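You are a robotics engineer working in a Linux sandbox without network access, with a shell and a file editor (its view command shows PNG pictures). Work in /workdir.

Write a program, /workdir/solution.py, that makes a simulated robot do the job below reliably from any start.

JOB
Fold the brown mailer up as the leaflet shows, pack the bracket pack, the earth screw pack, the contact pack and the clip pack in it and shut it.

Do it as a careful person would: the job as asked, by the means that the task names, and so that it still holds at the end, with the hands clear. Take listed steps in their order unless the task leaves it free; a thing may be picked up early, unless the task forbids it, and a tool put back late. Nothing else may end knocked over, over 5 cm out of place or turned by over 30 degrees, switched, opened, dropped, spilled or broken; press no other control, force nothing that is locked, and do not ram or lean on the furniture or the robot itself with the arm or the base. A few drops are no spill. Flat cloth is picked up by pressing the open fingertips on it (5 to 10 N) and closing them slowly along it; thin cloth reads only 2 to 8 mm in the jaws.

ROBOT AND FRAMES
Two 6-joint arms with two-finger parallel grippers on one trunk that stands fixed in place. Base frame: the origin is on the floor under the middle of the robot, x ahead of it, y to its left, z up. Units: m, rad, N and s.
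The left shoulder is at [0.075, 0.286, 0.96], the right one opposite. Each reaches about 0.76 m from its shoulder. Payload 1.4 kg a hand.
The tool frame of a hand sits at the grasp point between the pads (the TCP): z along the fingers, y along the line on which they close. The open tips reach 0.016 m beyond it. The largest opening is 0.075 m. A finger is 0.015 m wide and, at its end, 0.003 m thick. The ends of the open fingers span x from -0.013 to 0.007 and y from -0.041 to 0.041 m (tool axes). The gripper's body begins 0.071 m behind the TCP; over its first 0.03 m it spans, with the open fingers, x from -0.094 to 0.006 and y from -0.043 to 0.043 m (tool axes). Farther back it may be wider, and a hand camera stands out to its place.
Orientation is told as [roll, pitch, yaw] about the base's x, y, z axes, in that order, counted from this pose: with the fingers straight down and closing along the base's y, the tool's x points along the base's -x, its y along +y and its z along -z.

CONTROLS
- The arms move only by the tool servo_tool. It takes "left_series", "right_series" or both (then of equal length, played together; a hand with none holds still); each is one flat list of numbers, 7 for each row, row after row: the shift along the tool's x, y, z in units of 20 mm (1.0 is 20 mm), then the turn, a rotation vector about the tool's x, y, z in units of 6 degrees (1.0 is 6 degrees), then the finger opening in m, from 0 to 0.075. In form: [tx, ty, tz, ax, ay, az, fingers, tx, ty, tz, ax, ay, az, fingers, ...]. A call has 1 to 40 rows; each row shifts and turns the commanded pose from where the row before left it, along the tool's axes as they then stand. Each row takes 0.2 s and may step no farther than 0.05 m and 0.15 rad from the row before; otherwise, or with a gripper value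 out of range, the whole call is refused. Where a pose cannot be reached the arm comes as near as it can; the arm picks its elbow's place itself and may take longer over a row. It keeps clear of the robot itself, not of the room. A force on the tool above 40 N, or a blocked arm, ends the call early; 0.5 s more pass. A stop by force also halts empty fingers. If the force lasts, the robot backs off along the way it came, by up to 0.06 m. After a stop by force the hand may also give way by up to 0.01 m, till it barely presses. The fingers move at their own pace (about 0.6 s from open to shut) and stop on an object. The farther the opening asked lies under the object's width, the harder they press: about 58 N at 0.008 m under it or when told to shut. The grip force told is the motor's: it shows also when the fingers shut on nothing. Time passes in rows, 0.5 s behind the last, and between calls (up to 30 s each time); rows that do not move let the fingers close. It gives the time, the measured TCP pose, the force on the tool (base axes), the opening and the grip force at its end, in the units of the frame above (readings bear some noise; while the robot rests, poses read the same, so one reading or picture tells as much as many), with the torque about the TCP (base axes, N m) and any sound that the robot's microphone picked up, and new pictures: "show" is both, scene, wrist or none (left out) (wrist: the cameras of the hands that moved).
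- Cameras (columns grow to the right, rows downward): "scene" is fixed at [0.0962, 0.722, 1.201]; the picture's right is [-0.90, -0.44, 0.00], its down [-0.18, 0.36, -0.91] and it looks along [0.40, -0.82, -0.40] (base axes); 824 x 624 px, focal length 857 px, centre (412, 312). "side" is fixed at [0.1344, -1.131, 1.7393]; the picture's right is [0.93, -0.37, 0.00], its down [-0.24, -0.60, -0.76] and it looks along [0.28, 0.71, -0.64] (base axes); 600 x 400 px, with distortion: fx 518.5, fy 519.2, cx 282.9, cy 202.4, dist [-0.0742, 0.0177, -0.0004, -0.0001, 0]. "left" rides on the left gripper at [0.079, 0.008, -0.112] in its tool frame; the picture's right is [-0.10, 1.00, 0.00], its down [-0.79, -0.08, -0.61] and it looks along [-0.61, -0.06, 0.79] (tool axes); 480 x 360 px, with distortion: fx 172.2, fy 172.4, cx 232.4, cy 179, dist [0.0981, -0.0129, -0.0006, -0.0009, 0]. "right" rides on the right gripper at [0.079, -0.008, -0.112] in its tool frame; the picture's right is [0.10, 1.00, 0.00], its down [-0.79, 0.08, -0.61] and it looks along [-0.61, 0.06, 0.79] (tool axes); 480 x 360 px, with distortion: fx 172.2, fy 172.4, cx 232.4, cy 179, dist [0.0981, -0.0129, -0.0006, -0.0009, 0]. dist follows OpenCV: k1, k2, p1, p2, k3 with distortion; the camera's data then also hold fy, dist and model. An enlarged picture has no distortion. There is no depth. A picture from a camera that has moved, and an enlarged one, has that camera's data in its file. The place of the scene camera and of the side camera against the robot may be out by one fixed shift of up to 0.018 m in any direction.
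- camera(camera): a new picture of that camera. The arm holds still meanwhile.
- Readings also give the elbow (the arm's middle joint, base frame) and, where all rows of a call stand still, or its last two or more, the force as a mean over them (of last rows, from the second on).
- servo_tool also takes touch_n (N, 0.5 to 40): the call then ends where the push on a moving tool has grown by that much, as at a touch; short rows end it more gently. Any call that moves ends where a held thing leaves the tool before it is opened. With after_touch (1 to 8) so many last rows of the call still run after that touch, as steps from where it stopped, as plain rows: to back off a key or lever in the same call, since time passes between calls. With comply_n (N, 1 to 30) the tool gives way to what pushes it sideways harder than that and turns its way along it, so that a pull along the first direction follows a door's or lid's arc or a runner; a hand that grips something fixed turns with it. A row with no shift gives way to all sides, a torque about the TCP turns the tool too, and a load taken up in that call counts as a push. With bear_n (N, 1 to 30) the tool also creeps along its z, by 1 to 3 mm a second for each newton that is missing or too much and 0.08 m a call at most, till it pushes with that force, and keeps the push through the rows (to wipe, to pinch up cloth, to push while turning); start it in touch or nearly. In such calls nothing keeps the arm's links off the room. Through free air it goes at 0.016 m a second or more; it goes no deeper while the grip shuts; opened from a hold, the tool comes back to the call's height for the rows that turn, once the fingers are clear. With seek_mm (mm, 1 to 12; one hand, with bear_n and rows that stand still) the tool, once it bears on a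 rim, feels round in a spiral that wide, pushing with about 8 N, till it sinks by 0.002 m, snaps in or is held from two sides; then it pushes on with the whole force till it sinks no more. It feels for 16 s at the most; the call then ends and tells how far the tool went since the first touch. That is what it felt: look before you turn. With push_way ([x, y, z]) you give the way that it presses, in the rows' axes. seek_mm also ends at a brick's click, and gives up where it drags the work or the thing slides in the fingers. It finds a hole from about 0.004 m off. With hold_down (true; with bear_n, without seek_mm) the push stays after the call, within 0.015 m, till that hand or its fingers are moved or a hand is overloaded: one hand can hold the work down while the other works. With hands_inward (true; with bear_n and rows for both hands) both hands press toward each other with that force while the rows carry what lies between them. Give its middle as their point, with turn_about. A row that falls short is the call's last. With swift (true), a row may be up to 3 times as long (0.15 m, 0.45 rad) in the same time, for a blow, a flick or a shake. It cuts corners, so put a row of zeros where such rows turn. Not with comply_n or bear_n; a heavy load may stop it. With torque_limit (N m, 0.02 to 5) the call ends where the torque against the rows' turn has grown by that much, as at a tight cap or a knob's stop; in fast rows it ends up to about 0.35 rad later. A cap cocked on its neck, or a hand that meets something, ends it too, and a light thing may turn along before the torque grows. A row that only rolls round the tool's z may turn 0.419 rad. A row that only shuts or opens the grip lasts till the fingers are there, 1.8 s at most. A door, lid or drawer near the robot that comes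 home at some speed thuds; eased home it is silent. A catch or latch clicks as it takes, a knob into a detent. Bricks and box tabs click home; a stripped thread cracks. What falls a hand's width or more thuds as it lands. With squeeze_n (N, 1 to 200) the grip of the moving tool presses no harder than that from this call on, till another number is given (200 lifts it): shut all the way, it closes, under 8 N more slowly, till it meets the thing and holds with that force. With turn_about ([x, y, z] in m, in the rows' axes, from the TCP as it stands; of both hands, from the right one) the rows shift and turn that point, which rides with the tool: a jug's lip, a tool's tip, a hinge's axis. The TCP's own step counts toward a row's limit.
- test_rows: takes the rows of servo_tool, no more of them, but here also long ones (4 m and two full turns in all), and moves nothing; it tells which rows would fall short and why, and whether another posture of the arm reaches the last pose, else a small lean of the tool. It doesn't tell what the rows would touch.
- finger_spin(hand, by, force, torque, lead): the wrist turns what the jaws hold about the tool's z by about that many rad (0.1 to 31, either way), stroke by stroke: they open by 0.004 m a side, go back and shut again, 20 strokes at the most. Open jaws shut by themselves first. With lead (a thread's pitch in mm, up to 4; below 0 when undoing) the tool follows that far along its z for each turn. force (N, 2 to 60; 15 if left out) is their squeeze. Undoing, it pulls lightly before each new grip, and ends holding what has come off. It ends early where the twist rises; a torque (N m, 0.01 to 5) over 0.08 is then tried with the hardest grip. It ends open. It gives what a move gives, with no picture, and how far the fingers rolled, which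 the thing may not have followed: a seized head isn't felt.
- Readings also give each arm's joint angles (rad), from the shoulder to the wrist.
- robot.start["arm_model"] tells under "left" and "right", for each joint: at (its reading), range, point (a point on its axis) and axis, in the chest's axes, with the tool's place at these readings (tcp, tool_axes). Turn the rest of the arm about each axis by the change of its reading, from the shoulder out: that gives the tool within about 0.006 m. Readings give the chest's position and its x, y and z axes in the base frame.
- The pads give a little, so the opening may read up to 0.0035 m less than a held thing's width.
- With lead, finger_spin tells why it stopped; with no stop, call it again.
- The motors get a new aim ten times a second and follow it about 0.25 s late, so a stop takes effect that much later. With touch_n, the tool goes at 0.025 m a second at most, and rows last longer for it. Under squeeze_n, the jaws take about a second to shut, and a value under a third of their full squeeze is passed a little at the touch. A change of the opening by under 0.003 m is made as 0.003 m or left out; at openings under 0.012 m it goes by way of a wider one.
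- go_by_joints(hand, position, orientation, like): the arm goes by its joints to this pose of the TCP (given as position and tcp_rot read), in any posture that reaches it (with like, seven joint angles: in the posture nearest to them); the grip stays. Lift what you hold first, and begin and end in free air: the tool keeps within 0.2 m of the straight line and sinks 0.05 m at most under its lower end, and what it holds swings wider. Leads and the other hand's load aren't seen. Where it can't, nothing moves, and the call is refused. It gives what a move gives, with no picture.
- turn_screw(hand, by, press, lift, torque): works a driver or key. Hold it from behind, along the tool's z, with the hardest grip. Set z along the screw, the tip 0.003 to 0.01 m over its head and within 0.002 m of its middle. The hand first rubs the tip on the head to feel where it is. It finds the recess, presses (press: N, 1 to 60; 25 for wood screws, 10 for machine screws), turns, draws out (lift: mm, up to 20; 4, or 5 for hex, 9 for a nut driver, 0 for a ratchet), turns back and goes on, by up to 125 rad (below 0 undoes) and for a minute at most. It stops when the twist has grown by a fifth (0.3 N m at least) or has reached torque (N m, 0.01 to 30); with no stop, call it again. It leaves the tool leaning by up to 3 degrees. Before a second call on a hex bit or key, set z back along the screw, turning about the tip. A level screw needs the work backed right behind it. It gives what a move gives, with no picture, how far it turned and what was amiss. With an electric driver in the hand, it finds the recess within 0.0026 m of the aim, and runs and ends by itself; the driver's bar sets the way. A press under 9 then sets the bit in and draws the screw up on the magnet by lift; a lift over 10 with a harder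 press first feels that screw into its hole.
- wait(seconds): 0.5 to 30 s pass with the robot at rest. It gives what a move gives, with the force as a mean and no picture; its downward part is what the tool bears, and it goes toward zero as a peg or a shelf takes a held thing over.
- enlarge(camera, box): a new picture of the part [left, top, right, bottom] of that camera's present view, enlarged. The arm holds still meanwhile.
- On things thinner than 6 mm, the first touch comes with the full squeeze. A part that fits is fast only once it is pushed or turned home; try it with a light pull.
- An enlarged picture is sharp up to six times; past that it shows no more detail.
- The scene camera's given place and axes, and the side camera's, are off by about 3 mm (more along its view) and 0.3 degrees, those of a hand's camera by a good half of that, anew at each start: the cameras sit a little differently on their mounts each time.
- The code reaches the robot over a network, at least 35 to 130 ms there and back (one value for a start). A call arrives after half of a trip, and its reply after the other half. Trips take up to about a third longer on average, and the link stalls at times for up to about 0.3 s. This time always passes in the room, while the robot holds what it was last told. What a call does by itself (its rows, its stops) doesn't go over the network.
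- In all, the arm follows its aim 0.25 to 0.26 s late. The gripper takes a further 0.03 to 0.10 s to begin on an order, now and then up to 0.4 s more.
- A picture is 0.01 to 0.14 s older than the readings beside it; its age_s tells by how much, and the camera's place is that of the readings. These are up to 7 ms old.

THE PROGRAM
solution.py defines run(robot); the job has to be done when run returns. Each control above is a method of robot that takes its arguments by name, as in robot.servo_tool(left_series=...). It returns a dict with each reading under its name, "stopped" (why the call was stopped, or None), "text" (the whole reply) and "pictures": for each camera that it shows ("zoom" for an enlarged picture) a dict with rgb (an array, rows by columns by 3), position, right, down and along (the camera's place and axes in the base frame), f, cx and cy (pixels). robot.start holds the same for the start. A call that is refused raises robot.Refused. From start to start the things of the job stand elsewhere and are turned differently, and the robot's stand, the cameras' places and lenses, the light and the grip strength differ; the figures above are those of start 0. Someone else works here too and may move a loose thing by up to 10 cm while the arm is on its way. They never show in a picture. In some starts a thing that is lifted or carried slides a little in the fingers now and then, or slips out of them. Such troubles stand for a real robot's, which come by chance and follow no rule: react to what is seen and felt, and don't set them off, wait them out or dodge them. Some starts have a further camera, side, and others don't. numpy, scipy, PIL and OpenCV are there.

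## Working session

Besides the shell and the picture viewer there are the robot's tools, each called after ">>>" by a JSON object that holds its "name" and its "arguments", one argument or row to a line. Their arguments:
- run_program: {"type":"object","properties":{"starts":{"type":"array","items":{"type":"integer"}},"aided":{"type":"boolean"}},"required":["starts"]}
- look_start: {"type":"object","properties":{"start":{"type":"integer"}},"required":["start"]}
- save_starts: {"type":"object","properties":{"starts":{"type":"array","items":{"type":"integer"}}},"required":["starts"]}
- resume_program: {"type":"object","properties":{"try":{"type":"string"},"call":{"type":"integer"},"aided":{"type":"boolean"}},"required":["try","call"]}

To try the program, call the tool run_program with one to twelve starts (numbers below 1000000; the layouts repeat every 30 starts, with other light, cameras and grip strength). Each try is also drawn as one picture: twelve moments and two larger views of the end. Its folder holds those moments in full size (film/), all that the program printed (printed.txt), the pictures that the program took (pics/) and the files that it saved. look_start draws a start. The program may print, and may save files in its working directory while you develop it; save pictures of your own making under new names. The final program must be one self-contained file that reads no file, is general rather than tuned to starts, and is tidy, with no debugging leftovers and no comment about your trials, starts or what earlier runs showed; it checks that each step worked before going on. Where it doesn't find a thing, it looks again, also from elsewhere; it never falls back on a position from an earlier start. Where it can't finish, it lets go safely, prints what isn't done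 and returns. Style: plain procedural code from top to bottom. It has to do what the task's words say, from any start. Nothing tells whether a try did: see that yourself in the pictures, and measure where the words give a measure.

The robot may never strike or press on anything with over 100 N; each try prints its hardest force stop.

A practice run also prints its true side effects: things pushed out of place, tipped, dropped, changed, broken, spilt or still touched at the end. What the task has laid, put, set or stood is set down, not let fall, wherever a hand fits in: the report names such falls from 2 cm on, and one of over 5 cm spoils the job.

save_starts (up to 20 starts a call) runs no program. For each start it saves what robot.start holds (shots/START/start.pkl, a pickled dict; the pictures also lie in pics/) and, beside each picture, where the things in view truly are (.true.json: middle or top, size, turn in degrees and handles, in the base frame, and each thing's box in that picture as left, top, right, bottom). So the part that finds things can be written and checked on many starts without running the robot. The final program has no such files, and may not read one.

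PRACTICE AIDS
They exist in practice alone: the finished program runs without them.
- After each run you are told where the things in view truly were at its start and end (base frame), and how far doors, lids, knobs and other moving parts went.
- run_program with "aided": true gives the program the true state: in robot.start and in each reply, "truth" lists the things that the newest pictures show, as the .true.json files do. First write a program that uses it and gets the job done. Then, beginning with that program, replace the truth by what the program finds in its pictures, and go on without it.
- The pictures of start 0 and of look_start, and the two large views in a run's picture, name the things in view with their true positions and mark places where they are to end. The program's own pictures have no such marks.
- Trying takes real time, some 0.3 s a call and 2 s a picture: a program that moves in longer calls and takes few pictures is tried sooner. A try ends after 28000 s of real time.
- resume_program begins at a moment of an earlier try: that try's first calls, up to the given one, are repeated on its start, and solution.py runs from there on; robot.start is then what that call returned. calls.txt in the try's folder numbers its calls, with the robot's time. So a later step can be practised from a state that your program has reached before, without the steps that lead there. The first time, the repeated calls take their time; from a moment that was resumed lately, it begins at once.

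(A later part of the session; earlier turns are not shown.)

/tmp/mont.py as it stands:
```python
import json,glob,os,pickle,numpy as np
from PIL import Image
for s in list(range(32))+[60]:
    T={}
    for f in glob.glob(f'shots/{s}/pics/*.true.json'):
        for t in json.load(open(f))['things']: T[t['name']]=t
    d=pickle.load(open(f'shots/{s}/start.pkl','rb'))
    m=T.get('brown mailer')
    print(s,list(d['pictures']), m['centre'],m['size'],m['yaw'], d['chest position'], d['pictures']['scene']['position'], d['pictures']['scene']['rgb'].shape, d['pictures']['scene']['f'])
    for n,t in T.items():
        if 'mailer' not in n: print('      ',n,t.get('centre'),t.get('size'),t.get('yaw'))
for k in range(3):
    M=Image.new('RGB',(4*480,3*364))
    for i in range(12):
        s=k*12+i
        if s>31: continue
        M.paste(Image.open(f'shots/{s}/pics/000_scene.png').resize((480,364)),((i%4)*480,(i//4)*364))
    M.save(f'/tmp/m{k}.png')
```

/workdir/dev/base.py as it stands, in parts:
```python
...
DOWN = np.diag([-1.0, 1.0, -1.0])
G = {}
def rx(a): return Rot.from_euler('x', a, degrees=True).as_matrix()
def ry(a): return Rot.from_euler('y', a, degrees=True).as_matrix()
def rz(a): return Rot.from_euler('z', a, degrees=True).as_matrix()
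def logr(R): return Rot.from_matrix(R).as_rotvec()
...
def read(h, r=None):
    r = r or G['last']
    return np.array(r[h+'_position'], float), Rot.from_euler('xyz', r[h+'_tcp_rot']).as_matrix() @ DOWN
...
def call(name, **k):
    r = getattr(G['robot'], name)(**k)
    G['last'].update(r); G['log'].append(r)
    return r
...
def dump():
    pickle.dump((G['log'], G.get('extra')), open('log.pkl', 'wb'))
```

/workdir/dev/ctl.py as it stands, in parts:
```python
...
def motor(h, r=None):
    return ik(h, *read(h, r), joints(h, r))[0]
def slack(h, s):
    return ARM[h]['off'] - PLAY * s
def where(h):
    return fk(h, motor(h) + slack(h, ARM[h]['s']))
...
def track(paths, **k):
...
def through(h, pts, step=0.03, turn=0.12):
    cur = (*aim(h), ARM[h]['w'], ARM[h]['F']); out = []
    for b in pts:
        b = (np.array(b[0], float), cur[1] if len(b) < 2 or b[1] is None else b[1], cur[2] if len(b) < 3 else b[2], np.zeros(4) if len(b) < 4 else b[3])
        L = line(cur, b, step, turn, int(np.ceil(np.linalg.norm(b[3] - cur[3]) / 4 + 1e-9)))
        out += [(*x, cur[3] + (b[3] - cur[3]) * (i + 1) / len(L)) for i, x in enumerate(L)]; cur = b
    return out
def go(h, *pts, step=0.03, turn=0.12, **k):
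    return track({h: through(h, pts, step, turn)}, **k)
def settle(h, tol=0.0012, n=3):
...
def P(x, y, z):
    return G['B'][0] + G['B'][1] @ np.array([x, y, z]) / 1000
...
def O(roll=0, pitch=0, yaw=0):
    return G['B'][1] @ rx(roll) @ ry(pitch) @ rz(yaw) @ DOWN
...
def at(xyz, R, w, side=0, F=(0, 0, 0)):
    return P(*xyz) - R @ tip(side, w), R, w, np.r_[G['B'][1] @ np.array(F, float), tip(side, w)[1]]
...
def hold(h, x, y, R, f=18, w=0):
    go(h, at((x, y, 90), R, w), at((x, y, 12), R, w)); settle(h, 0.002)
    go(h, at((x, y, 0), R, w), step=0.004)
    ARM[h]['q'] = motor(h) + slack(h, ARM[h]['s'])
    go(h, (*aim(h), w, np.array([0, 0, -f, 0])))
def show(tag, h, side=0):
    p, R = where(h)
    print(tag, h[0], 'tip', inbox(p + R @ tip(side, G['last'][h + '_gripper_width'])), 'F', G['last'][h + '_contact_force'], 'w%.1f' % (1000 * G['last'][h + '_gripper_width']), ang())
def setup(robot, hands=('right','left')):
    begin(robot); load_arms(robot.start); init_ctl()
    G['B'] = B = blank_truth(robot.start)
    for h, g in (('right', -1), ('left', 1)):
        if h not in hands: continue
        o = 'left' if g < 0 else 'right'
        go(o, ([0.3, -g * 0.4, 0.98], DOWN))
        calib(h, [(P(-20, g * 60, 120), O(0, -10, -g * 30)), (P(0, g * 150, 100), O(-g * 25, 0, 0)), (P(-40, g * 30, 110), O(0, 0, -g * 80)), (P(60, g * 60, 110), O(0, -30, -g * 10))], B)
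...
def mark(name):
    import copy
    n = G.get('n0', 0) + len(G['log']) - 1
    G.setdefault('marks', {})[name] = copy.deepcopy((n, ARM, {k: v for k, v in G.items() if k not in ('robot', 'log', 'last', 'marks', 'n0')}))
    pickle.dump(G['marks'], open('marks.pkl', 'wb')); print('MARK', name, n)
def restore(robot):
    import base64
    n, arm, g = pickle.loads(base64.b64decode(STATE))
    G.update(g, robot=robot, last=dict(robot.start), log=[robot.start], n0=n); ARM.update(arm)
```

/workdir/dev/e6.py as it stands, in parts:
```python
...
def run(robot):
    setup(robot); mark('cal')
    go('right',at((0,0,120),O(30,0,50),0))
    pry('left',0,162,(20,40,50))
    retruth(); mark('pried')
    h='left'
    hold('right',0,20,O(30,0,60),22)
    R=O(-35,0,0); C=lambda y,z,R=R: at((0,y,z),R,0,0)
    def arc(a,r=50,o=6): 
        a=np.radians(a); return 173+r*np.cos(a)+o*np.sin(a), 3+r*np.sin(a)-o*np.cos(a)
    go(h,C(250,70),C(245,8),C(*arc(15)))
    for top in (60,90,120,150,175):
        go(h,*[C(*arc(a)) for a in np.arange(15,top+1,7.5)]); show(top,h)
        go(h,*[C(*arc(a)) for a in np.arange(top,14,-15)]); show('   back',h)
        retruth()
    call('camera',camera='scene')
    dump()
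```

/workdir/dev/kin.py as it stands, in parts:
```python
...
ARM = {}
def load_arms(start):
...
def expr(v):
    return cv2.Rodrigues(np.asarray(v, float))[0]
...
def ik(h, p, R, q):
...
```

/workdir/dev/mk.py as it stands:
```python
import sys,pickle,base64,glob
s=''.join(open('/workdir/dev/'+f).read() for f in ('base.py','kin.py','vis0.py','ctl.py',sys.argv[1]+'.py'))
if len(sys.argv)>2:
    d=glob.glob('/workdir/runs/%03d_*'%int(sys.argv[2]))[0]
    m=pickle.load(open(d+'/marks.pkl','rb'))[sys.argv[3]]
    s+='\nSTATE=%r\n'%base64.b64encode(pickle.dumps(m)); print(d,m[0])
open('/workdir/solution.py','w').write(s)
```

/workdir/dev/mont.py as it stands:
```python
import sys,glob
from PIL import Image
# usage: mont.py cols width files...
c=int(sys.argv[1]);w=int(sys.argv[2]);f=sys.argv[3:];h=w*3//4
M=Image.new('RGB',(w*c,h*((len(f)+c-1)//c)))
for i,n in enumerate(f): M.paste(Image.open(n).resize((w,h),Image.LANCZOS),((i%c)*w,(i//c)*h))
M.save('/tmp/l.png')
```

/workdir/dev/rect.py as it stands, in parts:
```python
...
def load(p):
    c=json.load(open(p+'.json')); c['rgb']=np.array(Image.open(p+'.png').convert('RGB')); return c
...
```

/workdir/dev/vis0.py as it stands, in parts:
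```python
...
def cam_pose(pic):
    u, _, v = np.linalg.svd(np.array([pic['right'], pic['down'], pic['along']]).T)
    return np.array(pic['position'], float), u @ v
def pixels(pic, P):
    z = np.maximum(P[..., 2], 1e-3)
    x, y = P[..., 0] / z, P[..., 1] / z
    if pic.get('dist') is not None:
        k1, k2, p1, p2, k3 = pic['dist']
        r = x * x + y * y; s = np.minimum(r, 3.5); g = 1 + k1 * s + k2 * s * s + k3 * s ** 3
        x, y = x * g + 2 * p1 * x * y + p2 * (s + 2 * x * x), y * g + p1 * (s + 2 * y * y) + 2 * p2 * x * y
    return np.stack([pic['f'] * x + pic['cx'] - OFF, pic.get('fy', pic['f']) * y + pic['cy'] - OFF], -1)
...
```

>>> {"name": "run_program", "arguments": {
  "starts": [20],
  "aided": true
}}

```text
start 20: the program ran to its end; ended at 95 s after 47 calls; force stops 0; side effects: so box is still touched; picture: runs/016_start20/film.png
truly, at the start (base frame, m): brown mailer middle [0.391, 0.021, 0.741], turned -93.0 degrees; bracket pack middle [0.426, 0.355, 0.752], turned -137.0 degrees; brown mailer inside top [0.395, 0.021, 0.743], turned -93.0 degrees; earth screw pack middle [0.582, 0.207, 0.749], turned -159.0 degrees; contact pack middle [0.422, -0.367, 0.75], turned -88.0 degrees; clip pack middle [0.504, -0.269, 0.749], turned 121.0 degrees; brown mailer left front ear middle [0.306, 0.153, 0.741], turned to -0.0 degrees (shut 90.0, open 0.0); brown mailer front wall middle [0.298, 0.026, 0.741], turned to 0.0 degrees (shut 90.0, open 0.0); brown mailer left outer wall middle [0.398, 0.156, 0.741], turned to 0.0 degrees (shut 90.0, open 0.0); brown mailer right front ear middle [0.293, -0.101, 0.741], turned to -0.0 degrees (shut 90.0, open 0.0); brown mailer left wall top middle [0.399, 0.191, 0.741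], turned to 0.0 degrees (shut 90.0, open 0.0); brown mailer right outer wall middle [0.384, -0.113, 0.741], turned to 0.0 degrees (shut 90.0, open 0.0); brown mailer right wall top middle [0.383, -0.148, 0.741], turned to 0.0 degrees (shut 90.0, open 0.0); brown mailer left inner wall middle [0.401, 0.225, 0.741], turned to 0.0 degrees (shut 90.0, open 0.0); brown mailer right inner wall middle [0.381, -0.182, 0.741], turned to 0.0 degrees (shut 90.0, open 0.0); brown mailer left back ear middle [0.489, 0.144, 0.741], turned to 0.0 degrees (shut 90.0, open 0.0)
truly, at the end (base frame, m): brown mailer middle [0.39, 0.017, 0.741], turned -92.0 degrees; bracket pack middle [0.426, 0.355, 0.752], turned -137.0 degrees; brown mailer inside top [0.394, 0.017, 0.743], turned -92.0 degrees; earth screw pack middle [0.582, 0.207, 0.749], turned -159.0 degrees; contact pack middle [0.422, -0.367, 0.75], turned -88.0 degrees; clip pack middle [0.504, -0.269, 0.749], turned 121.0 degrees; brown mailer left inner wall middle [0.398, 0.221, 0.742], turned to 0.1 degrees (shut 90.0, open 0.0); brown mailer left wall top middle [0.397, 0.187, 0.742], turned to -0.1 degrees (shut 90.0, open 0.0); brown mailer front wall middle [0.297, 0.021, 0.742], turned to 0.0 degrees (shut 90.0, open 0.0); brown mailer back wall middle [0.483, 0.013, 0.741], turned to 0.0 degrees (shut 90.0, open 0.0); brown mailer left outer wall middle [0.395, 0.152, 0.742], turned to 0.0 degrees (shut 90.0, open 0.0); brown mailer left back ear middle [0.487, 0.141, 0.742], turned to 0.0 degrees (shut 90.0, open 0.0); brown mailer left front ear middle [0.303, 0.148, 0.742], turned to 0.0 degrees (shut 90.0, open 0.0); brown mailer right outer wall middle [0.385, -0.118, 0.741], turned to 0.0 degrees (shut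 90.0, open 0.0); brown mailer right front ear middle [0.293, -0.107, 0.742], turned to 0.0 degrees (shut 90.0, open 0.0); brown mailer right back ear middle [0.477, -0.114, 0.742], turned to 0.0 degrees (shut 90.0, open 0.0)
truly, parts that move: brown mailer left front ear turns from 90 (shut) to 0 (open) degrees: -0 at the start, -0 to -0 on the way, 0 at the end; brown mailer front wall turns from 90 (shut) to 0 (open) degrees: 0 at the start, 0 to 0 on the way, 0 at the end; brown mailer left outer wall turns from 90 (shut) to 0 (open) degrees: 0 at the start, 0 to 0 on the way, 0 at the end; brown mailer right front ear turns from 90 (shut) to 0 (open) degrees: -0 at the start, -0 to -0 on the way, 0 at the end; brown mailer left wall top turns from 90 (shut) to 0 (open) degrees: 0 at the start, -0.2 to 0 on the way, -0.1 at the end; brown mailer right outer wall turns from 90 (shut) to 0 (open) degrees: 0 at the start, 0 to 0 on the way, 0 at the end; brown mailer right wall top turns from 90 (shut) to 0 (open) degrees: 0 at the start, 0 to 0 on the way, 0 at the end; brown mailer left inner wall turns from 90 (shut) to 0 (open) degrees: 0 at the start, 0 to 0.2 on the way, 0.1 at the end
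right off [ 0.84 -1.74  3.82 -4.45  1.71 -0.19] [-0.5176  5.7974 -3.129 ] rms 2.344268139322874
left off [ 0.2   0.82 -1.36  1.97  1.08 -0.28] [ 0.9026 -0.651   0.0264] rms 1.9020914221110448
MARK cal 18
  STOP None ['right hand out of reach, approached as far as the arm can: row 14 (row 14: the arm would meet the other arm; short by 0.01 m and 0.035 rad)']
squeeze l tip [  5.2 185.3  -0.1] F [2.3, 0.9, 19.2] w47.7  | [0.391, 0.02, 0.742] -93.0 t0
20 l tip [  5.2 188.5   0.2] F [-0.7, -0.4, 18.2] w10.4  | [0.392, 0.023, 0.742] -93.0 t0
open l tip [  3.8 177.9   2.4] F [1.3, 2.7, 4.8] w74.5  | [0.391, 0.017, 0.742] -92.0 t0
off l tip [ -1.9 186.4  67.3] F [-0.4, -0.8, -2.2] w75.0  | [0.39, 0.017, 0.742] -92.0 t0
MARK pried 30
60 l tip [  1.3 202.2  42.4] F [5.1, 0.9, -2.0] w0.0  | [0.39, 0.017, 0.741] -92.0 t0
   back l tip [  1.7 220.1  12.1] F [-5.2, -2.1, 2.5] w0.0  | [0.39, 0.017, 0.741] -92.0 t0
90 l tip [  1.8 177.5  51.9] F [6.2, 2.2, -3.2] w0.0  | [0.39, 0.017, 0.741] -92.0 t0
   back l tip [  1.9 221.6  11. ] F [-4.5, -1.0, 1.8] w0.0  | [0.39, 0.017, 0.741] -92.0 t0
120 l tip [  1.6 152.1  49.9] F [3.5, 1.5, 0.0] w0.0  | [0.39, 0.017, 0.741] -92.0 t0
   back l tip [  3.2 223.   11.3] F [-4.0, -2.6, 2.2] w0.0  | [0.39, 0.017, 0.741] -92.0 t0
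150 l tip [  2.8 131.4  35.4] F [1.7, 1.0, 1.7] w0.0  | [0.39, 0.017, 0.741] -92.0 t0
   back l tip [  4.2 222.   11.9] F [-2.6, -1.4, 1.9] w0.0  | [0.39, 0.017, 0.741] -92.0 t0
175 l tip [  2.6 122.6  18.6] F [0.4, 0.9, 2.7] w0.0  | [0.39, 0.017, 0.741] -92.0 t0
   back l tip [  2.1 220.1  19.7] F [-5.1, -1.6, 1.5] w0.0  | [0.39, 0.017, 0.741] -92.0 t0
```

```bash
cd /workdir/dev; python - <<'EOF'
s=open('e6.py').read()
s=s.replace("setup(robot); mark('cal')","restore(robot)").replace("    go('right',at((0,0,120),O(30,0,50),0))\n","")
s=s.replace("hold('right',0,20,O(30,0,60),22)","go('left',at((0,260,70),O(-35,0,0),0)); hold('right',0,20,O(30,0,60),22)")
open('e6.py','w').write(s)
EOF
python mk.py e6 16 cal
```

```text
/workdir/runs/016_start20 18
```

>>> {"name": "resume_program", "arguments": {
  "try": "016_start20",
  "call": 18,
  "aided": true
}}

```text
start 20: the program ran to its end; ended at 97 s after 30 calls; force stops 0; side effects: so box is still touched; picture: runs/017_start20/film.png
truly, at the start (base frame, m): brown mailer middle [0.391, 0.021, 0.741], turned -93.0 degrees; bracket pack middle [0.426, 0.355, 0.752], turned -137.0 degrees; brown mailer inside top [0.395, 0.021, 0.743], turned -93.0 degrees; earth screw pack middle [0.582, 0.207, 0.749], turned -159.0 degrees; contact pack middle [0.422, -0.367, 0.75], turned -88.0 degrees; clip pack middle [0.504, -0.269, 0.749], turned 121.0 degrees; brown mailer left front ear middle [0.306, 0.153, 0.741], turned to -0.0 degrees (shut 90.0, open 0.0); brown mailer front wall middle [0.298, 0.026, 0.741], turned to 0.0 degrees (shut 90.0, open 0.0); brown mailer left outer wall middle [0.398, 0.156, 0.741], turned to 0.0 degrees (shut 90.0, open 0.0); brown mailer right front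 ear middle [0.293, -0.101, 0.741], turned to -0.0 degrees (shut 90.0, open 0.0); brown mailer left wall top middle [0.399, 0.191, 0.741], turned to 0.0 degrees (shut 90.0, open 0.0); brown mailer right outer wall middle [0.384, -0.113, 0.741], turned to 0.0 degrees (shut 90.0, open 0.0); brown mailer right wall top middle [0.383, -0.148, 0.741], turned to 0.0 degrees (shut 90.0, open 0.0); brown mailer left inner wall middle [0.401, 0.225, 0.741], turned to 0.0 degrees (shut 90.0, open 0.0); brown mailer right inner wall middle [0.381, -0.182, 0.741], turned to 0.0 degrees (shut 90.0, open 0.0); brown mailer left back ear middle [0.489, 0.144, 0.741], turned to 0.0 degrees (shut 90.0, open 0.0)
truly, at the end (base frame, m): brown mailer middle [0.391, 0.022, 0.741], turned -93.0 degrees; bracket pack middle [0.426, 0.355, 0.752], turned -137.0 degrees; brown mailer inside top [0.395, 0.022, 0.743], turned -93.0 degrees; earth screw pack middle [0.582, 0.207, 0.749], turned -159.0 degrees; contact pack middle [0.422, -0.367, 0.75], turned -88.0 degrees; clip pack middle [0.504, -0.269, 0.749], turned 121.0 degrees; brown mailer left inner wall middle [0.399, 0.2, 0.772], turned to 78.7 degrees (shut 90.0, open 0.0); brown mailer left wall top middle [0.399, 0.192, 0.742], turned to 1.4 degrees (shut 90.0, open 0.0); brown mailer back wall middle [0.484, 0.018, 0.742], turned to 0.0 degrees (shut 90.0, open 0.0); brown mailer front wall middle [0.298, 0.026, 0.742], turned to 0.0 degrees (shut 90.0, open 0.0); brown mailer left outer wall middle [0.397, 0.157, 0.741], turned to 0.0 degrees (shut 90.0, open 0.0); brown mailer left back ear middle [0.488, 0.145, 0.742], turned to 0.0 degrees (shut 90.0, open 0.0); brown mailer left front ear middle [0.305, 0.153, 0.742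], turned to 0.0 degrees (shut 90.0, open 0.0); brown mailer right outer wall middle [0.385, -0.113, 0.742], turned to 0.0 degrees (shut 90.0, open 0.0); brown mailer right back ear middle [0.477, -0.11, 0.742], turned to 0.0 degrees (shut 90.0, open 0.0); brown mailer right front ear middle [0.293, -0.101, 0.742], turned to 0.0 degrees (shut 90.0, open 0.0)
truly, parts that move: brown mailer left front ear turns from 90 (shut) to 0 (open) degrees: -0 at the start, -0 to -0 on the way, 0 at the end; brown mailer front wall turns from 90 (shut) to 0 (open) degrees: 0 at the start, 0 to 0 on the way, 0 at the end; brown mailer left outer wall turns from 90 (shut) to 0 (open) degrees: 0 at the start, -0.1 to 11.5 on the way, 0 at the end; brown mailer right front ear turns from 90 (shut) to 0 (open) degrees: -0 at the start, -0 to -0 on the way, 0 at the end; brown mailer left wall top turns from 90 (shut) to 0 (open) degrees: 0 at the start, -0.5 to 13.2 on the way, 1.4 at the end; brown mailer right outer wall turns from 90 (shut) to 0 (open) degrees: 0 at the start, 0 to 0 on the way, 0 at the end; brown mailer right wall top turns from 90 (shut) to 0 (open) degrees: 0 at the start, 0 to 0 on the way, 0 at the end; brown mailer left inner wall turns from 90 (shut) to 0 (open) degrees: 0 at the start, 0 to 152.6 on the way, 78.7 at the end
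squeeze l tip [  2.2 172.   -0.2] F [-1.5, -1.0, 17.7] w63.4  | [0.391, 0.024, 0.742] -93.0 t0
20 l tip [  2.4 174.1   0.1] F [-1.0, 2.7, 19.5] w60.5 liwa=16.6 lwto=5.7 | [0.391, 0.024, 0.742] -93.0 t0
40 l tip [  1.7 173.5  -0.2] F [-3.0, 3.4, 21.3] w57.2 liwa=41.1 | [0.391, 0.023, 0.742] -93.0 t0
50 l tip [  1.1 172.5  -0.5] F [-3.1, 3.4, 21.3] w57.2 liwa=50.9 | [0.391, 0.023, 0.742] -93.0 t0
open l tip [  1.  172.4  -1. ] F [-3.5, 5.3, 21.1] w73.5 liwa=20.9 | [0.391, 0.023, 0.742] -93.0 t0
off l tip [  4.8 176.5  70. ] F [6.1, -1.5, -0.8] w75.0 liwa=20.9 | [0.391, 0.022, 0.742] -93.0 t0
MARK pried 30
60 l tip [  2.1 211.1  41.1] F [4.3, 4.3, -2.7] w0.3 liwa=43.8 lowa=1.3 lwto=9.3 | [0.391, 0.022, 0.741] -93.0 t0
   back l tip [  2.9 227.2  11.2] F [-5.9, -0.3, 3.2] w0.3 liwa=23.1 lwto=1.0 | [0.391, 0.022, 0.741] -93.0 t0
90 l tip [  3.4 187.3  51.5] F [4.2, 3.8, -0.2] w0.1 liwa=51.5 lowa=11.5 lwto=13.2 | [0.391, 0.022, 0.741] -93.0 t0
   back l tip [  2.8 225.6  11.8] F [-4.1, -1.7, 1.8] w0.3 liwa=25.8 lowa=0.7 lwto=1.9 | [0.391, 0.022, 0.741] -93.0 t0
120 l tip [  3.4 159.9  47.9] F [4.3, 4.0, -0.1] w0.1 liwa=94.2 lowa=9.1 lwto=13.0 | [0.391, 0.022, 0.741] -93.0 t0
   back l tip [  0.5 223.5  11.3] F [-5.2, -2.5, 1.4] w0.3 liwa=46.6 lowa=0.8 lwto=1.3 | [0.391, 0.022, 0.741] -93.0 t0
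150 l tip [  2.2 137.6  35.1] F [0.3, 1.9, 2.8] w0.3 liwa=129.4 lowa=5.8 lwto=9.8 | [0.391, 0.022, 0.741] -93.0 t0
   back l tip [  0.6 223.3  12. ] F [-4.6, -1.5, 1.2] w0.3 liwa=66.2 lowa=0.9 lwto=1.4 | [0.391, 0.022, 0.741] -93.0 t0
175 l tip [  1.5 125.6  19.8] F [0.4, 1.9, 4.1] w0.3 liwa=152.6 lowa=0.7 lwto=8.5 | [0.391, 0.022, 0.741] -93.0 t0
   back l tip [  0.2 221.5  19.7] F [-5.4, -2.0, 1.5] w0.3 liwa=78.7 lwto=1.4 | [0.391, 0.022, 0.741] -93.0 t0
```

```bash
cd /workdir/dev
python -c "
import importlib
for m in 'mujoco pybullet trimesh numba matplotlib skimage sklearn torch'.split():
    try: importlib.import_module(m); print('have',m)
    except Exception: pass
"; which gcc g++ cc clang; cat > e7.py <<'EOF'
def run(robot):
    restore(robot); h='left'
    R=O(-35,0,0); C=lambda y,z,R=R,F=(0,0,0): at((0,y,z),R,0,0,F)
    go('left',C(260,70)); hold('right',0,10,O(30,0,60),22)
    def arc(a,r=50,o=6): 
        a=np.radians(a); return 173+r*np.cos(a)+o*np.sin(a), 3+r*np.sin(a)-o*np.cos(a)
    go(h,C(250,70),C(245,8),C(*arc(15)))
    for D,T in ((2,0),(15,0),(15,20)):
        go(h,*[C(*arc(a,45)) for a in np.arange(15,176,10)],C(132,8,F=(0,0,-D))); show('pressed',h)
        if T: call('wait',seconds=T); show('held',h)
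        go(h,*[C(*arc(a)) for a in np.arange(165,44,-15)]); show('   back',h)
    call('wait',seconds=20); show('   wait',h)
    call('camera',camera='scene')
    R=O(0,0,0); C=lambda y,z,R=R,F=(0,0,0): at((0,y,z),R,0,0,F)
    go(h,C(220,90),C(150,90),C(150,50))
    for low in (60,40,20,0):
        go(h,*[C(*arc(a,50,-5)) for a in np.arange(110,low-1,-10)]); show(low,h)
        go(h,*[C(*arc(a,50,-5)) for a in np.arange(low,111,10)]); show('   back',h)
    dump()
EOF
python mk.py e7 17 pried
```

```text
have mujoco
/workdir/runs/017_start20 30which: no gcc in (/usr/local/sbin:/usr/local/bin:/usr/sbin:/usr/bin:/sbin:/bin)
which: no g++ in (/usr/local/sbin:/usr/local/bin:/usr/sbin:/usr/bin:/sbin:/bin)
which: no cc in (/usr/local/sbin:/usr/local/bin:/usr/sbin:/usr/bin:/sbin:/bin)
which: no clang in (/usr/local/sbin:/usr/local/bin:/usr/sbin:/usr/bin:/sbin:/bin)
```

>>> {"name": "resume_program", "arguments": {
  "try": "017_start20",
  "call": 30,
  "aided": true
}}

```text
start 20: the program ran to its end; ended at 154 s after 25 calls; force stops 0; side effects: so box is still touched; picture: runs/018_start20/film.png
truly, at the start (base frame, m): brown mailer middle [0.391, 0.021, 0.741], turned -93.0 degrees; bracket pack middle [0.426, 0.355, 0.752], turned -137.0 degrees; brown mailer inside top [0.395, 0.021, 0.743], turned -93.0 degrees; earth screw pack middle [0.582, 0.207, 0.749], turned -159.0 degrees; contact pack middle [0.422, -0.367, 0.75], turned -88.0 degrees; clip pack middle [0.504, -0.269, 0.749], turned 121.0 degrees; brown mailer left front ear middle [0.306, 0.153, 0.741], turned to -0.0 degrees (shut 90.0, open 0.0); brown mailer front wall middle [0.298, 0.026, 0.741], turned to 0.0 degrees (shut 90.0, open 0.0); brown mailer left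 outer wall middle [0.398, 0.156, 0.741], turned to 0.0 degrees (shut 90.0, open 0.0); brown mailer right front ear middle [0.293, -0.101, 0.741], turned to -0.0 degrees (shut 90.0, open 0.0); brown mailer left wall top middle [0.399, 0.191, 0.741], turned to 0.0 degrees (shut 90.0, open 0.0); brown mailer right outer wall middle [0.384, -0.113, 0.741], turned to 0.0 degrees (shut 90.0, open 0.0); brown mailer right wall top middle [0.383, -0.148, 0.741], turned to 0.0 degrees (shut 90.0, open 0.0); brown mailer left inner wall middle [0.401, 0.225, 0.741], turned to 0.0 degrees (shut 90.0, open 0.0); brown mailer right inner wall middle [0.381, -0.182, 0.741], turned to 0.0 degrees (shut 90.0, open 0.0); brown mailer left back ear middle [0.489, 0.144, 0.741], turned to 0.0 degrees (shut 90.0, open 0.0)
truly, at the end (base frame, m): brown mailer middle [0.391, 0.023, 0.741], turned -93.0 degrees; bracket pack middle [0.426, 0.355, 0.752], turned -137.0 degrees; brown mailer inside top [0.395, 0.022, 0.743], turned -93.0 degrees; earth screw pack middle [0.582, 0.207, 0.749], turned -159.0 degrees; contact pack middle [0.422, -0.367, 0.75], turned -88.0 degrees; clip pack middle [0.504, -0.269, 0.749], turned 121.0 degrees; brown mailer left inner wall middle [0.4, 0.219, 0.763], turned to 32.2 degrees (shut 90.0, open 0.0); brown mailer left outer wall middle [0.397, 0.157, 0.741], turned to -0.0 degrees (shut 90.0, open 0.0); brown mailer left wall top middle [0.399, 0.192, 0.742], turned to 8.6 degrees (shut 90.0, open 0.0); brown mailer front wall middle [0.298, 0.027, 0.741], turned to 0.0 degrees (shut 90.0, open 0.0); brown mailer back wall middle [0.484, 0.018, 0.741], turned to 0.0 degrees (shut 90.0, open 0.0); brown mailer left back ear middle [0.488, 0.146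, 0.742], turned to 0.0 degrees (shut 90.0, open 0.0); brown mailer left front ear middle [0.305, 0.154, 0.742], turned to 0.0 degrees (shut 90.0, open 0.0); brown mailer right outer wall middle [0.384, -0.112, 0.741], turned to 0.0 degrees (shut 90.0, open 0.0); brown mailer right front ear middle [0.293, -0.1, 0.742], turned to 0.0 degrees (shut 90.0, open 0.0); brown mailer right back ear middle [0.476, -0.109, 0.742], turned to 0.0 degrees (shut 90.0, open 0.0)
truly, parts that move: brown mailer left front ear turns from 90 (shut) to 0 (open) degrees: -0 at the start, -0 to -0 on the way, 0 at the end; brown mailer front wall turns from 90 (shut) to 0 (open) degrees: 0 at the start, 0 to 0 on the way, 0 at the end; brown mailer left outer wall turns from 90 (shut) to 0 (open) degrees: 0 at the start, -0.1 to 0 on the way, -0 at the end; brown mailer right front ear turns from 90 (shut) to 0 (open) degrees: -0 at the start, -0 to -0 on the way, 0 at the end; brown mailer left wall top turns from 90 (shut) to 0 (open) degrees: 0 at the start, -0.5 to 25.7 on the way, 8.6 at the end; brown mailer right outer wall turns from 90 (shut) to 0 (open) degrees: 0 at the start, 0 to 0 on the way, 0 at the end; brown mailer right wall top turns from 90 (shut) to 0 (open) degrees: 0 at the start, 0 to 0 on the way, 0 at the end; brown mailer left inner wall turns from 90 (shut) to 0 (open) degrees: 0 at the start, 0 to 154.7 on the way, 32.2 at the end
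pressed l tip [  2.  131.9  10.8] F [0.2, 0.1, 5.2] w0.1 liwa=154.7 lwto=14.2 | [0.391, 0.022, 0.741] -93.0 t0
   back l tip [  4.1 214.   34.8] F [-5.5, -1.3, 1.6] w0.3 liwa=80.2 lwto=1.4 | [0.391, 0.022, 0.741] -93.0 t0
pressed l tip [ -0.1 131.    1.8] F [1.9, -2.7, 14.1] w0.0 liwa=154.3 lwto=25.7 | [0.391, 0.022, 0.741] -93.0 t0
   back l tip [  4.7 213.6  34.6] F [-4.9, -1.6, 2.0] w0.3 liwa=86.8 lwto=10.1 | [0.391, 0.022, 0.741] -93.0 t0
pressed l tip [ -1.6 130.8   1.6] F [1.6, -2.0, 13.9] w0.0 liwa=154.2 lwto=25.7 | [0.391, 0.022, 0.741] -93.0 t0
held l tip [ -1.6 130.8   1.5] F [1.3, -3.8, 14.1] w0.0 liwa=154.2 lwto=25.7 | [0.391, 0.022, 0.741] -93.0 t0
   back l tip [  3.2 212.6  35. ] F [-6.2, -1.1, 2.1] w0.3 liwa=92.5 lwto=12.5 | [0.391, 0.022, 0.741] -93.0 t0
   wait l tip [  6.9 214.9  35. ] F [-2.9, -1.1, 2.2] w0.3 liwa=92.5 lwto=12.5 | [0.391, 0.022, 0.741] -93.0 t0
60 l tip [  0.  194.   46.3] F [5.2, -2.9, -1.9] w0.3 liwa=51.7 lwto=6.8 | [0.391, 0.022, 0.741] -93.0 t0
   back l tip [  2.2 152.2  49.8] F [-5.5, 2.4, 0.9] w0.3 liwa=74.2 lwto=8.7 | [0.391, 0.022, 0.741] -93.0 t0
40 l tip [  1.3 208.5  39.7] F [0.3, -1.9, 1.9] w0.3 liwa=37.9 lwto=5.2 | [0.391, 0.023, 0.741] -93.0 t0
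   back l tip [  3.3 151.4  50.7] F [-3.5, 2.1, 1.6] w0.3 liwa=66.5 lwto=8.7 | [0.391, 0.023, 0.741] -93.0 t0
20 l tip [  1.9 218.8  27.7] F [-0.1, -1.4, 3.9] w0.3 liwa=21.9 lwto=5.0 | [0.391, 0.023, 0.741] -93.0 t0
   back l tip [  2.  151.9  50. ] F [-6.0, 1.9, 0.8] w0.3 liwa=50.0 lwto=8.6 | [0.391, 0.023, 0.741] -93.0 t0
0 l tip [  1.9 224.5  11.1] F [1.4, -1.1, 3.6] w0.3 liwa=4.5 lwto=4.6 | [0.391, 0.023, 0.741] -93.0 t0
   back l tip [  3.2 151.9  50.3] F [-5.4, 2.9, 1.0] w0.3 liwa=32.2 lwto=8.6 | [0.391, 0.023, 0.741] -93.0 t0
```

```bash
cd /workdir
python -c "
import mujoco; print(mujoco.__version__)
m=mujoco.MjModel.from_xml_string('<mujoco><worldbody><geom size=\".1\"/></worldbody></mujoco>'); print(m.ngeom)
try:
    r=mujoco.Renderer(m); print('render ok')
except Exception as e: print('no render',e)
" 2>&1 | tail -3; ls runs/018_start20/film
```

```text
3.10.0
1
no render an OpenGL platform library has not been loaded into this process, this most likely means that a valid OpenGL context has not been created before mjr_makeContext was called
00_30s.png
01_36s.png
02_49s.png
03_55s.png
04_61s.png
05_72s.png
06_79s.png
07_108s.png
08_132s.png
09_132s.png
10_148s.png
11_154s.png
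```

```bash
cd /workdir/dev; cat > e8.py <<'EOF'
def rows(h,path):
    p,R=ARM[h]['cmd']; out=[]
    for q,Q,w in path:
        out+=[*(R.T@(q-p)/0.02),*(logr(R.T@Q)/np.radians(6)),w]; p,R=q,Q
    return [float(x) for x in out]
def run(robot):
    restore(robot); rng=np.random.default_rng(0); X=[]
    go('left',([0.33,0.3,0.98],DOWN,0.075))
    sc=G['last']['pictures'].get('scene') or call('camera',camera='scene')['pictures']['scene']
    cp,cR=cam_pose(sc); print(cp,cR[:,2])
    for yaw,w,tilt in ((0,.075,0),(90,.075,0),(90,0,0),(-60,.075,0),(45,0.04,-60)):
        go('right',([0.38,-0.25,0.93],ry(tilt)@rz(yaw)@DOWN,w)); settle('right')
        p,R=where('right'); uv=pixels(sc,(p-R[:,2]*0.11-cp)@cR); s=sc['f']*0.2/np.linalg.norm(p-cp)
        print(uv,s)
        call('enlarge',camera='scene',box=[int(max(0,uv[0]-s*1.1)),int(max(0,uv[1]-s*.85)),int(uv[0]+s*1.1),int(uv[1]+s*.85)]); X.append(('pic',len(G['log'])-1,where('right'),motor('right')+slack('right',ARM['right']['s'])))
    track({h:through(h,[([0.38,g*0.3,0.92],DOWN,0.075)]) for h,g in (('left',1),('right',-1))})
    def pose(h,g,p):
        while True:
            R=rx(-g*rng.uniform(-15,55))@ry(rng.uniform(-45,10))@rz(-g*rng.uniform(-60,130))@DOWN
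            q,e=ik(h,p,R,ARM[h]['q'])
            if e<1e-4 and q[2]>0.3: return R
    for i in range(160):
        pr=np.array([rng.uniform(.33,.46),rng.uniform(-.08,.02),.76]); pl=pr+[rng.uniform(-.07,.07),0,rng.uniform(0,.08)]
        pl[0]=min(pl[0],.46)
        Rr=pose('right',-1,pr); Rl=pose('left',1,pl+[0,.08,0]); wl,wr=rng.choice([0,.075],2)
        L=[(pl+[0,y,0],Rl,wl) for y in np.linspace(.27,-.034,39)]; Rp=[(pr,Rr,wr)]*39
        try: r=robot.test_rows(left_series=rows('left',L),right_series=rows('right',Rp))
        except Exception as e: print(e); continue
        X.append(('two',L,Rp,r['text']))
        if i<2: print(r['text'][:900], [k for k in r])
    for i in range(70):
        pl=np.array([.42,rng.uniform(-.05,.3),rng.uniform(.76,.86)]); Rl=pose('left',1,pl-[.08,0,0]); wl=rng.choice([0,.075])
        L=[(pl-[x,0,0],Rl,wl) for x in np.linspace(0,.266,39)]
        r=robot.test_rows(left_series=rows('left',L)); X.append(('body',L,None,r['text']))
        if i<2: print(r['text'][:600])
    G['extra']=X; dump()
EOF
python mk.py e8 16 cal
```

```text
/workdir/runs/016_start20 18
```

>>> {"name": "resume_program", "arguments": {
  "try": "016_start20",
  "call": 18,
  "aided": true
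}}

```text
start 20: the program ran to its end; ended at 92 s after 255 calls; force stops 0; side effects: none; picture: runs/019_start20/film.png
truly, at the start (base frame, m): brown mailer middle [0.391, 0.021, 0.741], turned -93.0 degrees; bracket pack middle [0.426, 0.355, 0.752], turned -137.0 degrees; brown mailer inside top [0.395, 0.021, 0.743], turned -93.0 degrees; earth screw pack middle [0.582, 0.207, 0.749], turned -159.0 degrees; contact pack middle [0.422, -0.367, 0.75], turned -88.0 degrees; clip pack middle [0.504, -0.269, 0.749], turned 121.0 degrees; brown mailer left front ear middle [0.306, 0.153, 0.741], turned to -0.0 degrees (shut 90.0, open 0.0); brown mailer front wall middle [0.298, 0.026, 0.741], turned to 0.0 degrees (shut 90.0, open 0.0); brown mailer left outer wall middle [0.398, 0.156, 0.741], turned to 0.0 degrees (shut 90.0, open 0.0); brown mailer right front ear middle [0.293, -0.101, 0.741], turned to -0.0 degrees (shut 90.0, open 0.0); brown mailer left wall top middle [0.399, 0.191, 0.741], turned to 0.0 degrees (shut 90.0, open 0.0); brown mailer right outer wall middle [0.384, -0.113, 0.741], turned to 0.0 degrees (shut 90.0, open 0.0); brown mailer right wall top middle [0.383, -0.148, 0.741], turned to 0.0 degrees (shut 90.0, open 0.0); brown mailer left inner wall middle [0.401, 0.225, 0.741], turned to 0.0 degrees (shut 90.0, open 0.0); brown mailer right inner wall middle [0.381, -0.182, 0.741], turned to 0.0 degrees (shut 90.0, open 0.0); brown mailer left back ear middle [0.489, 0.144, 0.741], turned to 0.0 degrees (shut 90.0, open 0.0)
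truly, at the end (base frame, m): brown mailer middle [0.391, 0.021, 0.741], turned -93.0 degrees; bracket pack middle [0.426, 0.355, 0.752], turned -137.0 degrees; brown mailer inside top [0.395, 0.021, 0.743], turned -93.0 degrees; earth screw pack middle [0.582, 0.207, 0.749], turned -159.0 degrees; contact pack middle [0.422, -0.367, 0.75], turned -88.0 degrees; clip pack middle [0.504, -0.269, 0.749], turned 121.0 degrees; brown mailer left inner wall middle [0.401, 0.225, 0.741], turned to 0.0 degrees (shut 90.0, open 0.0); brown mailer left wall top middle [0.399, 0.191, 0.741], turned to 0.0 degrees (shut 90.0, open 0.0); brown mailer right inner wall middle [0.381, -0.182, 0.741], turned to 0.0 degrees (shut 90.0, open 0.0); brown mailer left outer wall middle [0.398, 0.156, 0.741], turned to 0.0 degrees (shut 90.0, open 0.0); brown mailer right wall top middle [0.383, -0.148, 0.741], turned to 0.0 degrees (shut 90.0, open 0.0); brown mailer left front ear middle [0.306, 0.153, 0.741], turned to -0.0 degrees (shut 90.0, open 0.0); brown mailer left back ear middle [0.489, 0.144, 0.741], turned to 0.0 degrees (shut 90.0, open 0.0); brown mailer right outer wall middle [0.384, -0.113, 0.741], turned to 0.0 degrees (shut 90.0, open 0.0); brown mailer right back ear middle [0.476, -0.11, 0.741], turned to 0.0 degrees (shut 90.0, open 0.0); brown mailer right front ear middle [0.293, -0.101, 0.741], turned to -0.0 degrees (shut 90.0, open 0.0)
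truly, parts that move: brown mailer left front ear turns from 90 (shut) to 0 (open) degrees: -0 at the start, -0 to -0 on the way, -0 at the end; brown mailer front wall turns from 90 (shut) to 0 (open) degrees: 0 at the start, 0 to 0 on the way, 0 at the end; brown mailer left outer wall turns from 90 (shut) to 0 (open) degrees: 0 at the start, 0 to 0 on the way, 0 at the end; brown mailer right front ear turns from 90 (shut) to 0 (open) degrees: -0 at the start, -0 to -0 on the way, -0 at the end; brown mailer left wall top turns from 90 (shut) to 0 (open) degrees: 0 at the start, 0 to 0 on the way, 0 at the end; brown mailer right outer wall turns from 90 (shut) to 0 (open) degrees: 0 at the start, 0 to 0 on the way, 0 at the end; brown mailer right wall top turns from 90 (shut) to 0 (open) degrees: 0 at the start, 0 to 0 on the way, 0 at the end; brown mailer left inner wall turns from 90 (shut) to 0 (open) degrees: 0 at the start, 0 to 0 on the way, 0 at the end
[ 0.1407 -0.9543  1.0538] [ 0.3929  0.8933 -0.2183]
[343.884  157.6095] 199.05202020265162
[344.5998 159.233 ] 198.6011642695586
[345.1163 159.1799] 198.51888974041495
[344.6317 158.2706] 199.02210694981164
[249.1434 222.689 ] 198.74345931341585
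every row is in reach ['stopped', 'text', 'every row is in reach', 'truth', 'pictures']
left hand would fall short: row 34, 35, 36, 37, 38, 39 (row 34: the arm would meet the other arm; short by 0.005 m and 0.0 rad; another posture of the arm reaches the last pose) ['stopped', 'text', 'left hand would fall short', 'truth', 'pictures']
left hand would fall short: row 22, 23, 24, 25, 26, 27, 28, 29, 30, 31, 32, 33, 34, 35, 36, 37, 38, 39 (row 22: the arm would meet the robot's body; short by 0.003 m and 0.0 rad; no clear posture reaches the last pose from here)
left hand would fall short: row 21, 22, 23, 24, 25, 26, 27, 28, 29, 30, 31, 32, 33, 34, 35, 36, 37, 38, 39 (row 21: the arm would meet the robot's body; short by 0.01 m and 0.0 rad; no clear posture reaches the last pose from here)
```

```bash
cd /workdir; ls runs/019_start20/pics; python dev/mont.py 3 660 runs/019_start20/pics/*zoom.png
```

```text
024_left.json
024_left.png
026_scene.json
026_scene.png
031_zoom.json
031_zoom.png
038_zoom.json
038_zoom.png
042_zoom.json
042_zoom.png
046_zoom.json
046_zoom.png
052_zoom.json
052_zoom.png
```

View /tmp/l.png

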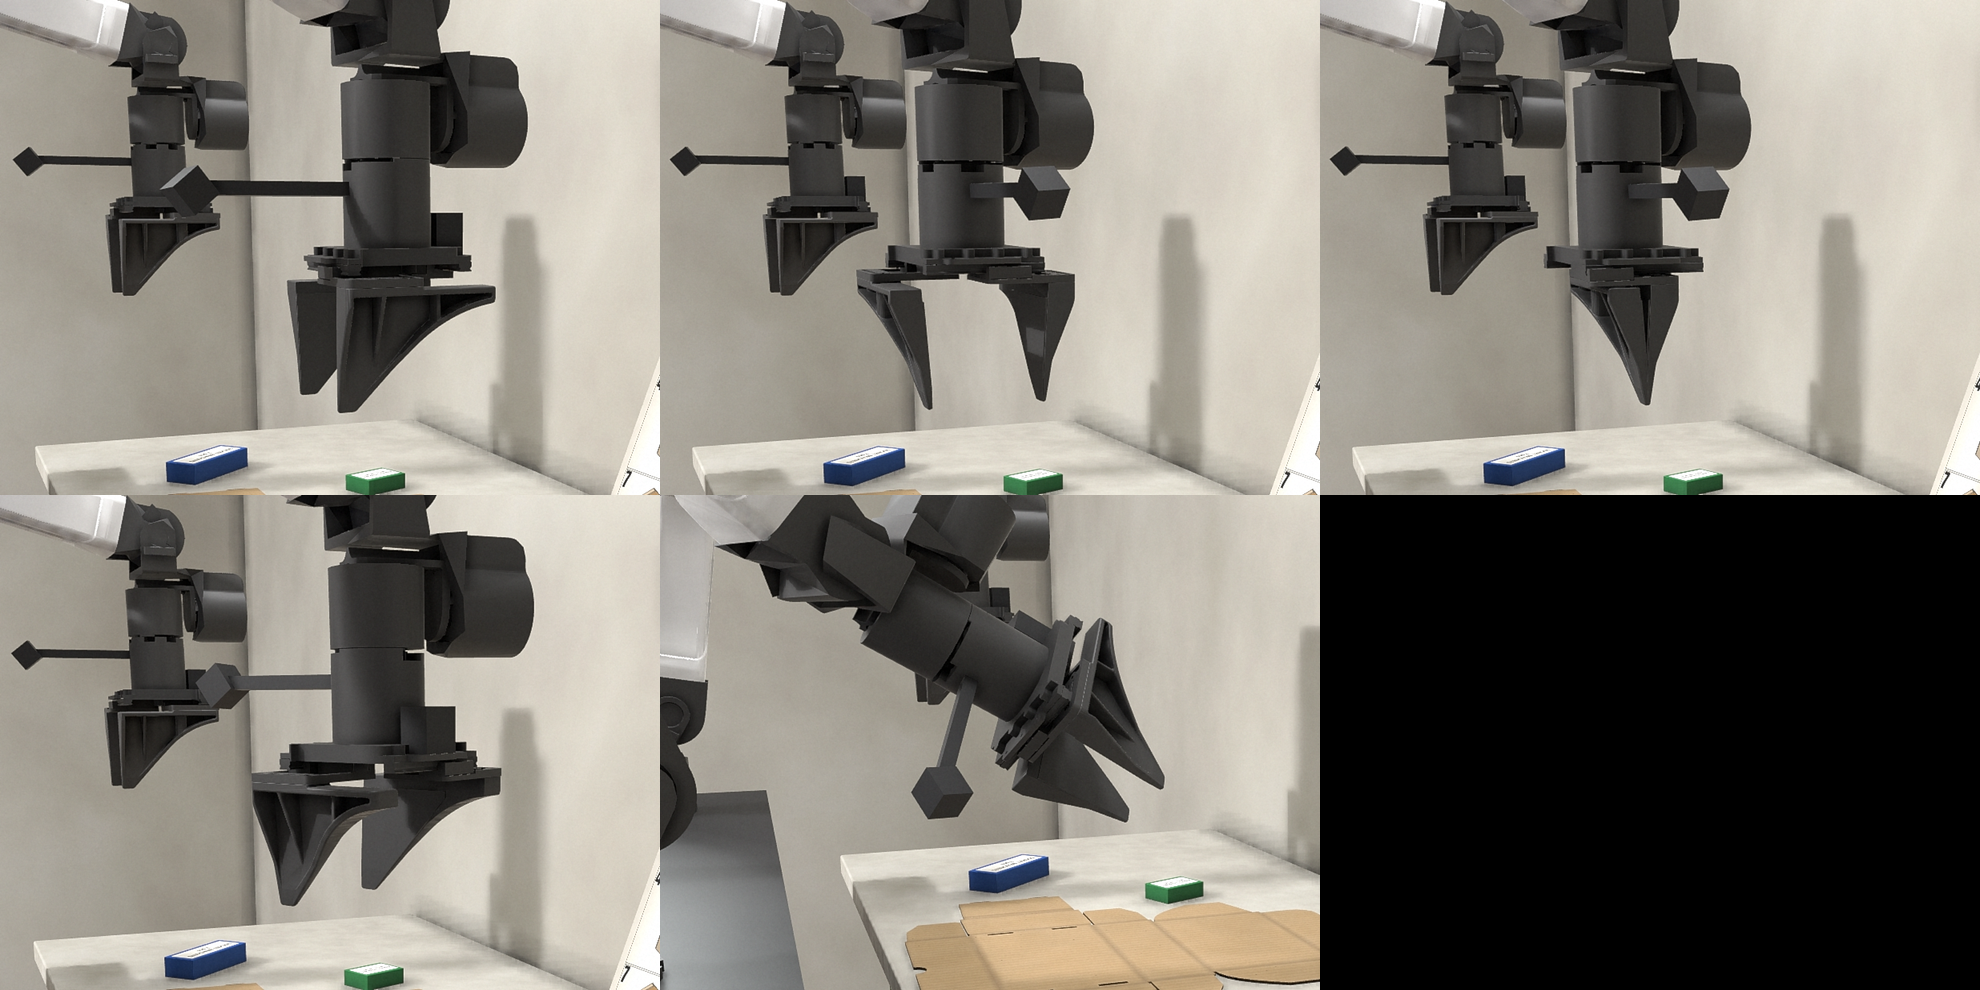

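```bash
cd /workdir/dev; cat > geo.py <<'EOF'
# offline convex model of the arms (dev only)
import numpy as np, itertools
def boxp(x,y,z): return np.array(list(itertools.product(x,y,z)),float)
def cyl(a,b,r,n=10):
    a,b=np.array(a,float),np.array(b,float); d=(b-a)/np.linalg.norm(b-a); u=np.cross(d,[.3,.5,.8]); u/=np.linalg.norm(u); v=np.cross(d,u)
    c=[r*(np.cos(t)*u+np.sin(t)*v) for t in np.arange(n)*2*np.pi/n]
    return np.vstack([a+c,b+c])
# finger (+y side), tool frame mm, inner face at y=0
FINGER=[np.vstack([boxp((-8,4),(0,3),(16,)),boxp((-19,5),(0,6),(0,))]),
        np.vstack([boxp((-19,5),(0,6),(0,)),boxp((-57,6),(2,17),(-44,))]),
        np.vstack([boxp((-57,6),(2,17),(-44,)),boxp((-94,6),(3,28),(-59,-66))])]
def hand(g):
    c=np.array([85,8*g,-120]); Rc=np.array([[-.1*g,1,0],[-.79,-.08*g,-.61],[-.61,-.06*g,.79]])
    return [boxp((-94,6),(-46,46),(-66,-85)), cyl((-44,0,-85),(-44,0,-137),29), boxp((-90,-70),(-14,14),(-85,-106)),
            boxp((-20,80),(8*g-4,8*g+4),(-124,-116)), boxp((-12,12),(-12,12),(-12,12))@Rc+c]
def frames(h,q):
    """transform of each link from the arm_model pose"""
    a=ARM[h]; R=np.eye(3); t=np.zeros(3); out=[]
    for w,c,d in zip(a['axis'],a['point'],q-a['at']):
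        Q=expr(w*d); t=t+R@(c-Q@c); R=R@Q; out.append((R,t))
    return out
def links(h):
    """convex pieces per link in world at the arm_model pose"""
    a=ARM[h]; P=a['point']; A=a['axis']; g=1 if h=='left' else -1
    T=lambda v: v/1000@a['R'].T+a['tcp']
    z=a['R'][:,2]; o=T(np.array([-44,0,0.])); n=A[4]
    j5=o+z*((P[4]-o)@z); n=n*np.sign((P[4]-j5)@n)
    mid=lambda p: p-A[1]*((p-P[0])@A[1])
    e,w=mid(P[2]),mid(P[3]); s=mid(P[1])
    L={1:[cyl(s,e,.036)],2:[cyl(e,w,.036),cyl(e-A[1]*.04,e+A[1]*.04,.04)],
       3:[cyl(w-A[1]*.035,w+A[1]*.035,.032),cyl(w,j5+(w-j5)*.55,.033),cyl(j5+n*.032,j5+n*.095,.034)],
       4:[cyl(T(np.array([-44,0,-137.])),T(np.array([-44,0,-192.])),.03)],5:[T(p) for p in hand(g)]}
    return L,{s_:[T(p*[1,s_,1]) for p in FINGER] for s_ in (1,-1)}
def pieces(h,q,w):
    L,F=ARM[h].setdefault('geo',None) or links(h); ARM[h]['geo']=(L,F)
    fr=frames(h,q); out=[]
    for k,ps in L.items(): out+=[(k,p@fr[k][0].T+fr[k][1]) for p in ps]
    for s,ps in F.items(): out+=[(6+i,(p+s*w/2*ARM[h]['R'][:,1])@fr[5][0].T+fr[5][1]) for i,p in enumerate(ps)]
    return out
EOF
cat > lib.py <<'EOF'
import sys
for f in ('base','kin','vis0','ctl','geo'): exec(open('/workdir/dev/%s.py'%f).read())
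EOF
cat > /tmp/c2.py <<'EOF'
exec(open('/workdir/dev/lib.py').read())
log,X=pickle.load(open('/workdir/runs/019_start20/log.pkl','rb'))
load_arms(pickle.load(open('/workdir/runs/016_start20/log.pkl','rb'))[0][0])
ims=[]
for k,i,(p,R),q in [x for x in X if x[0]=='pic']:
    pic=log[i]['pictures']['zoom']; cp,cR=cam_pose(pic); im=(255*(pic['rgb']/255.)**.55).astype(np.uint8).copy()
    for k,pts in pieces('right',q,log[i-1]['right_gripper_width']):
        uv=pixels(pic,(pts-cp)@cR).astype(np.float32)
        cv2.polylines(im,[(cv2.convexHull(uv)*8).astype(np.int32)],True,(255,60,0) if k>5 else (0,255,0),1,cv2.LINE_AA,3)
    ims.append(cv2.resize(im,(800,620))[:560,:700])
cv2.imwrite('/tmp/l.png',np.vstack([np.hstack(ims[:2]),np.hstack(ims[3:5])])[...,::-1])
EOF
python /tmp/c2.py
```

```text
(no output)
```

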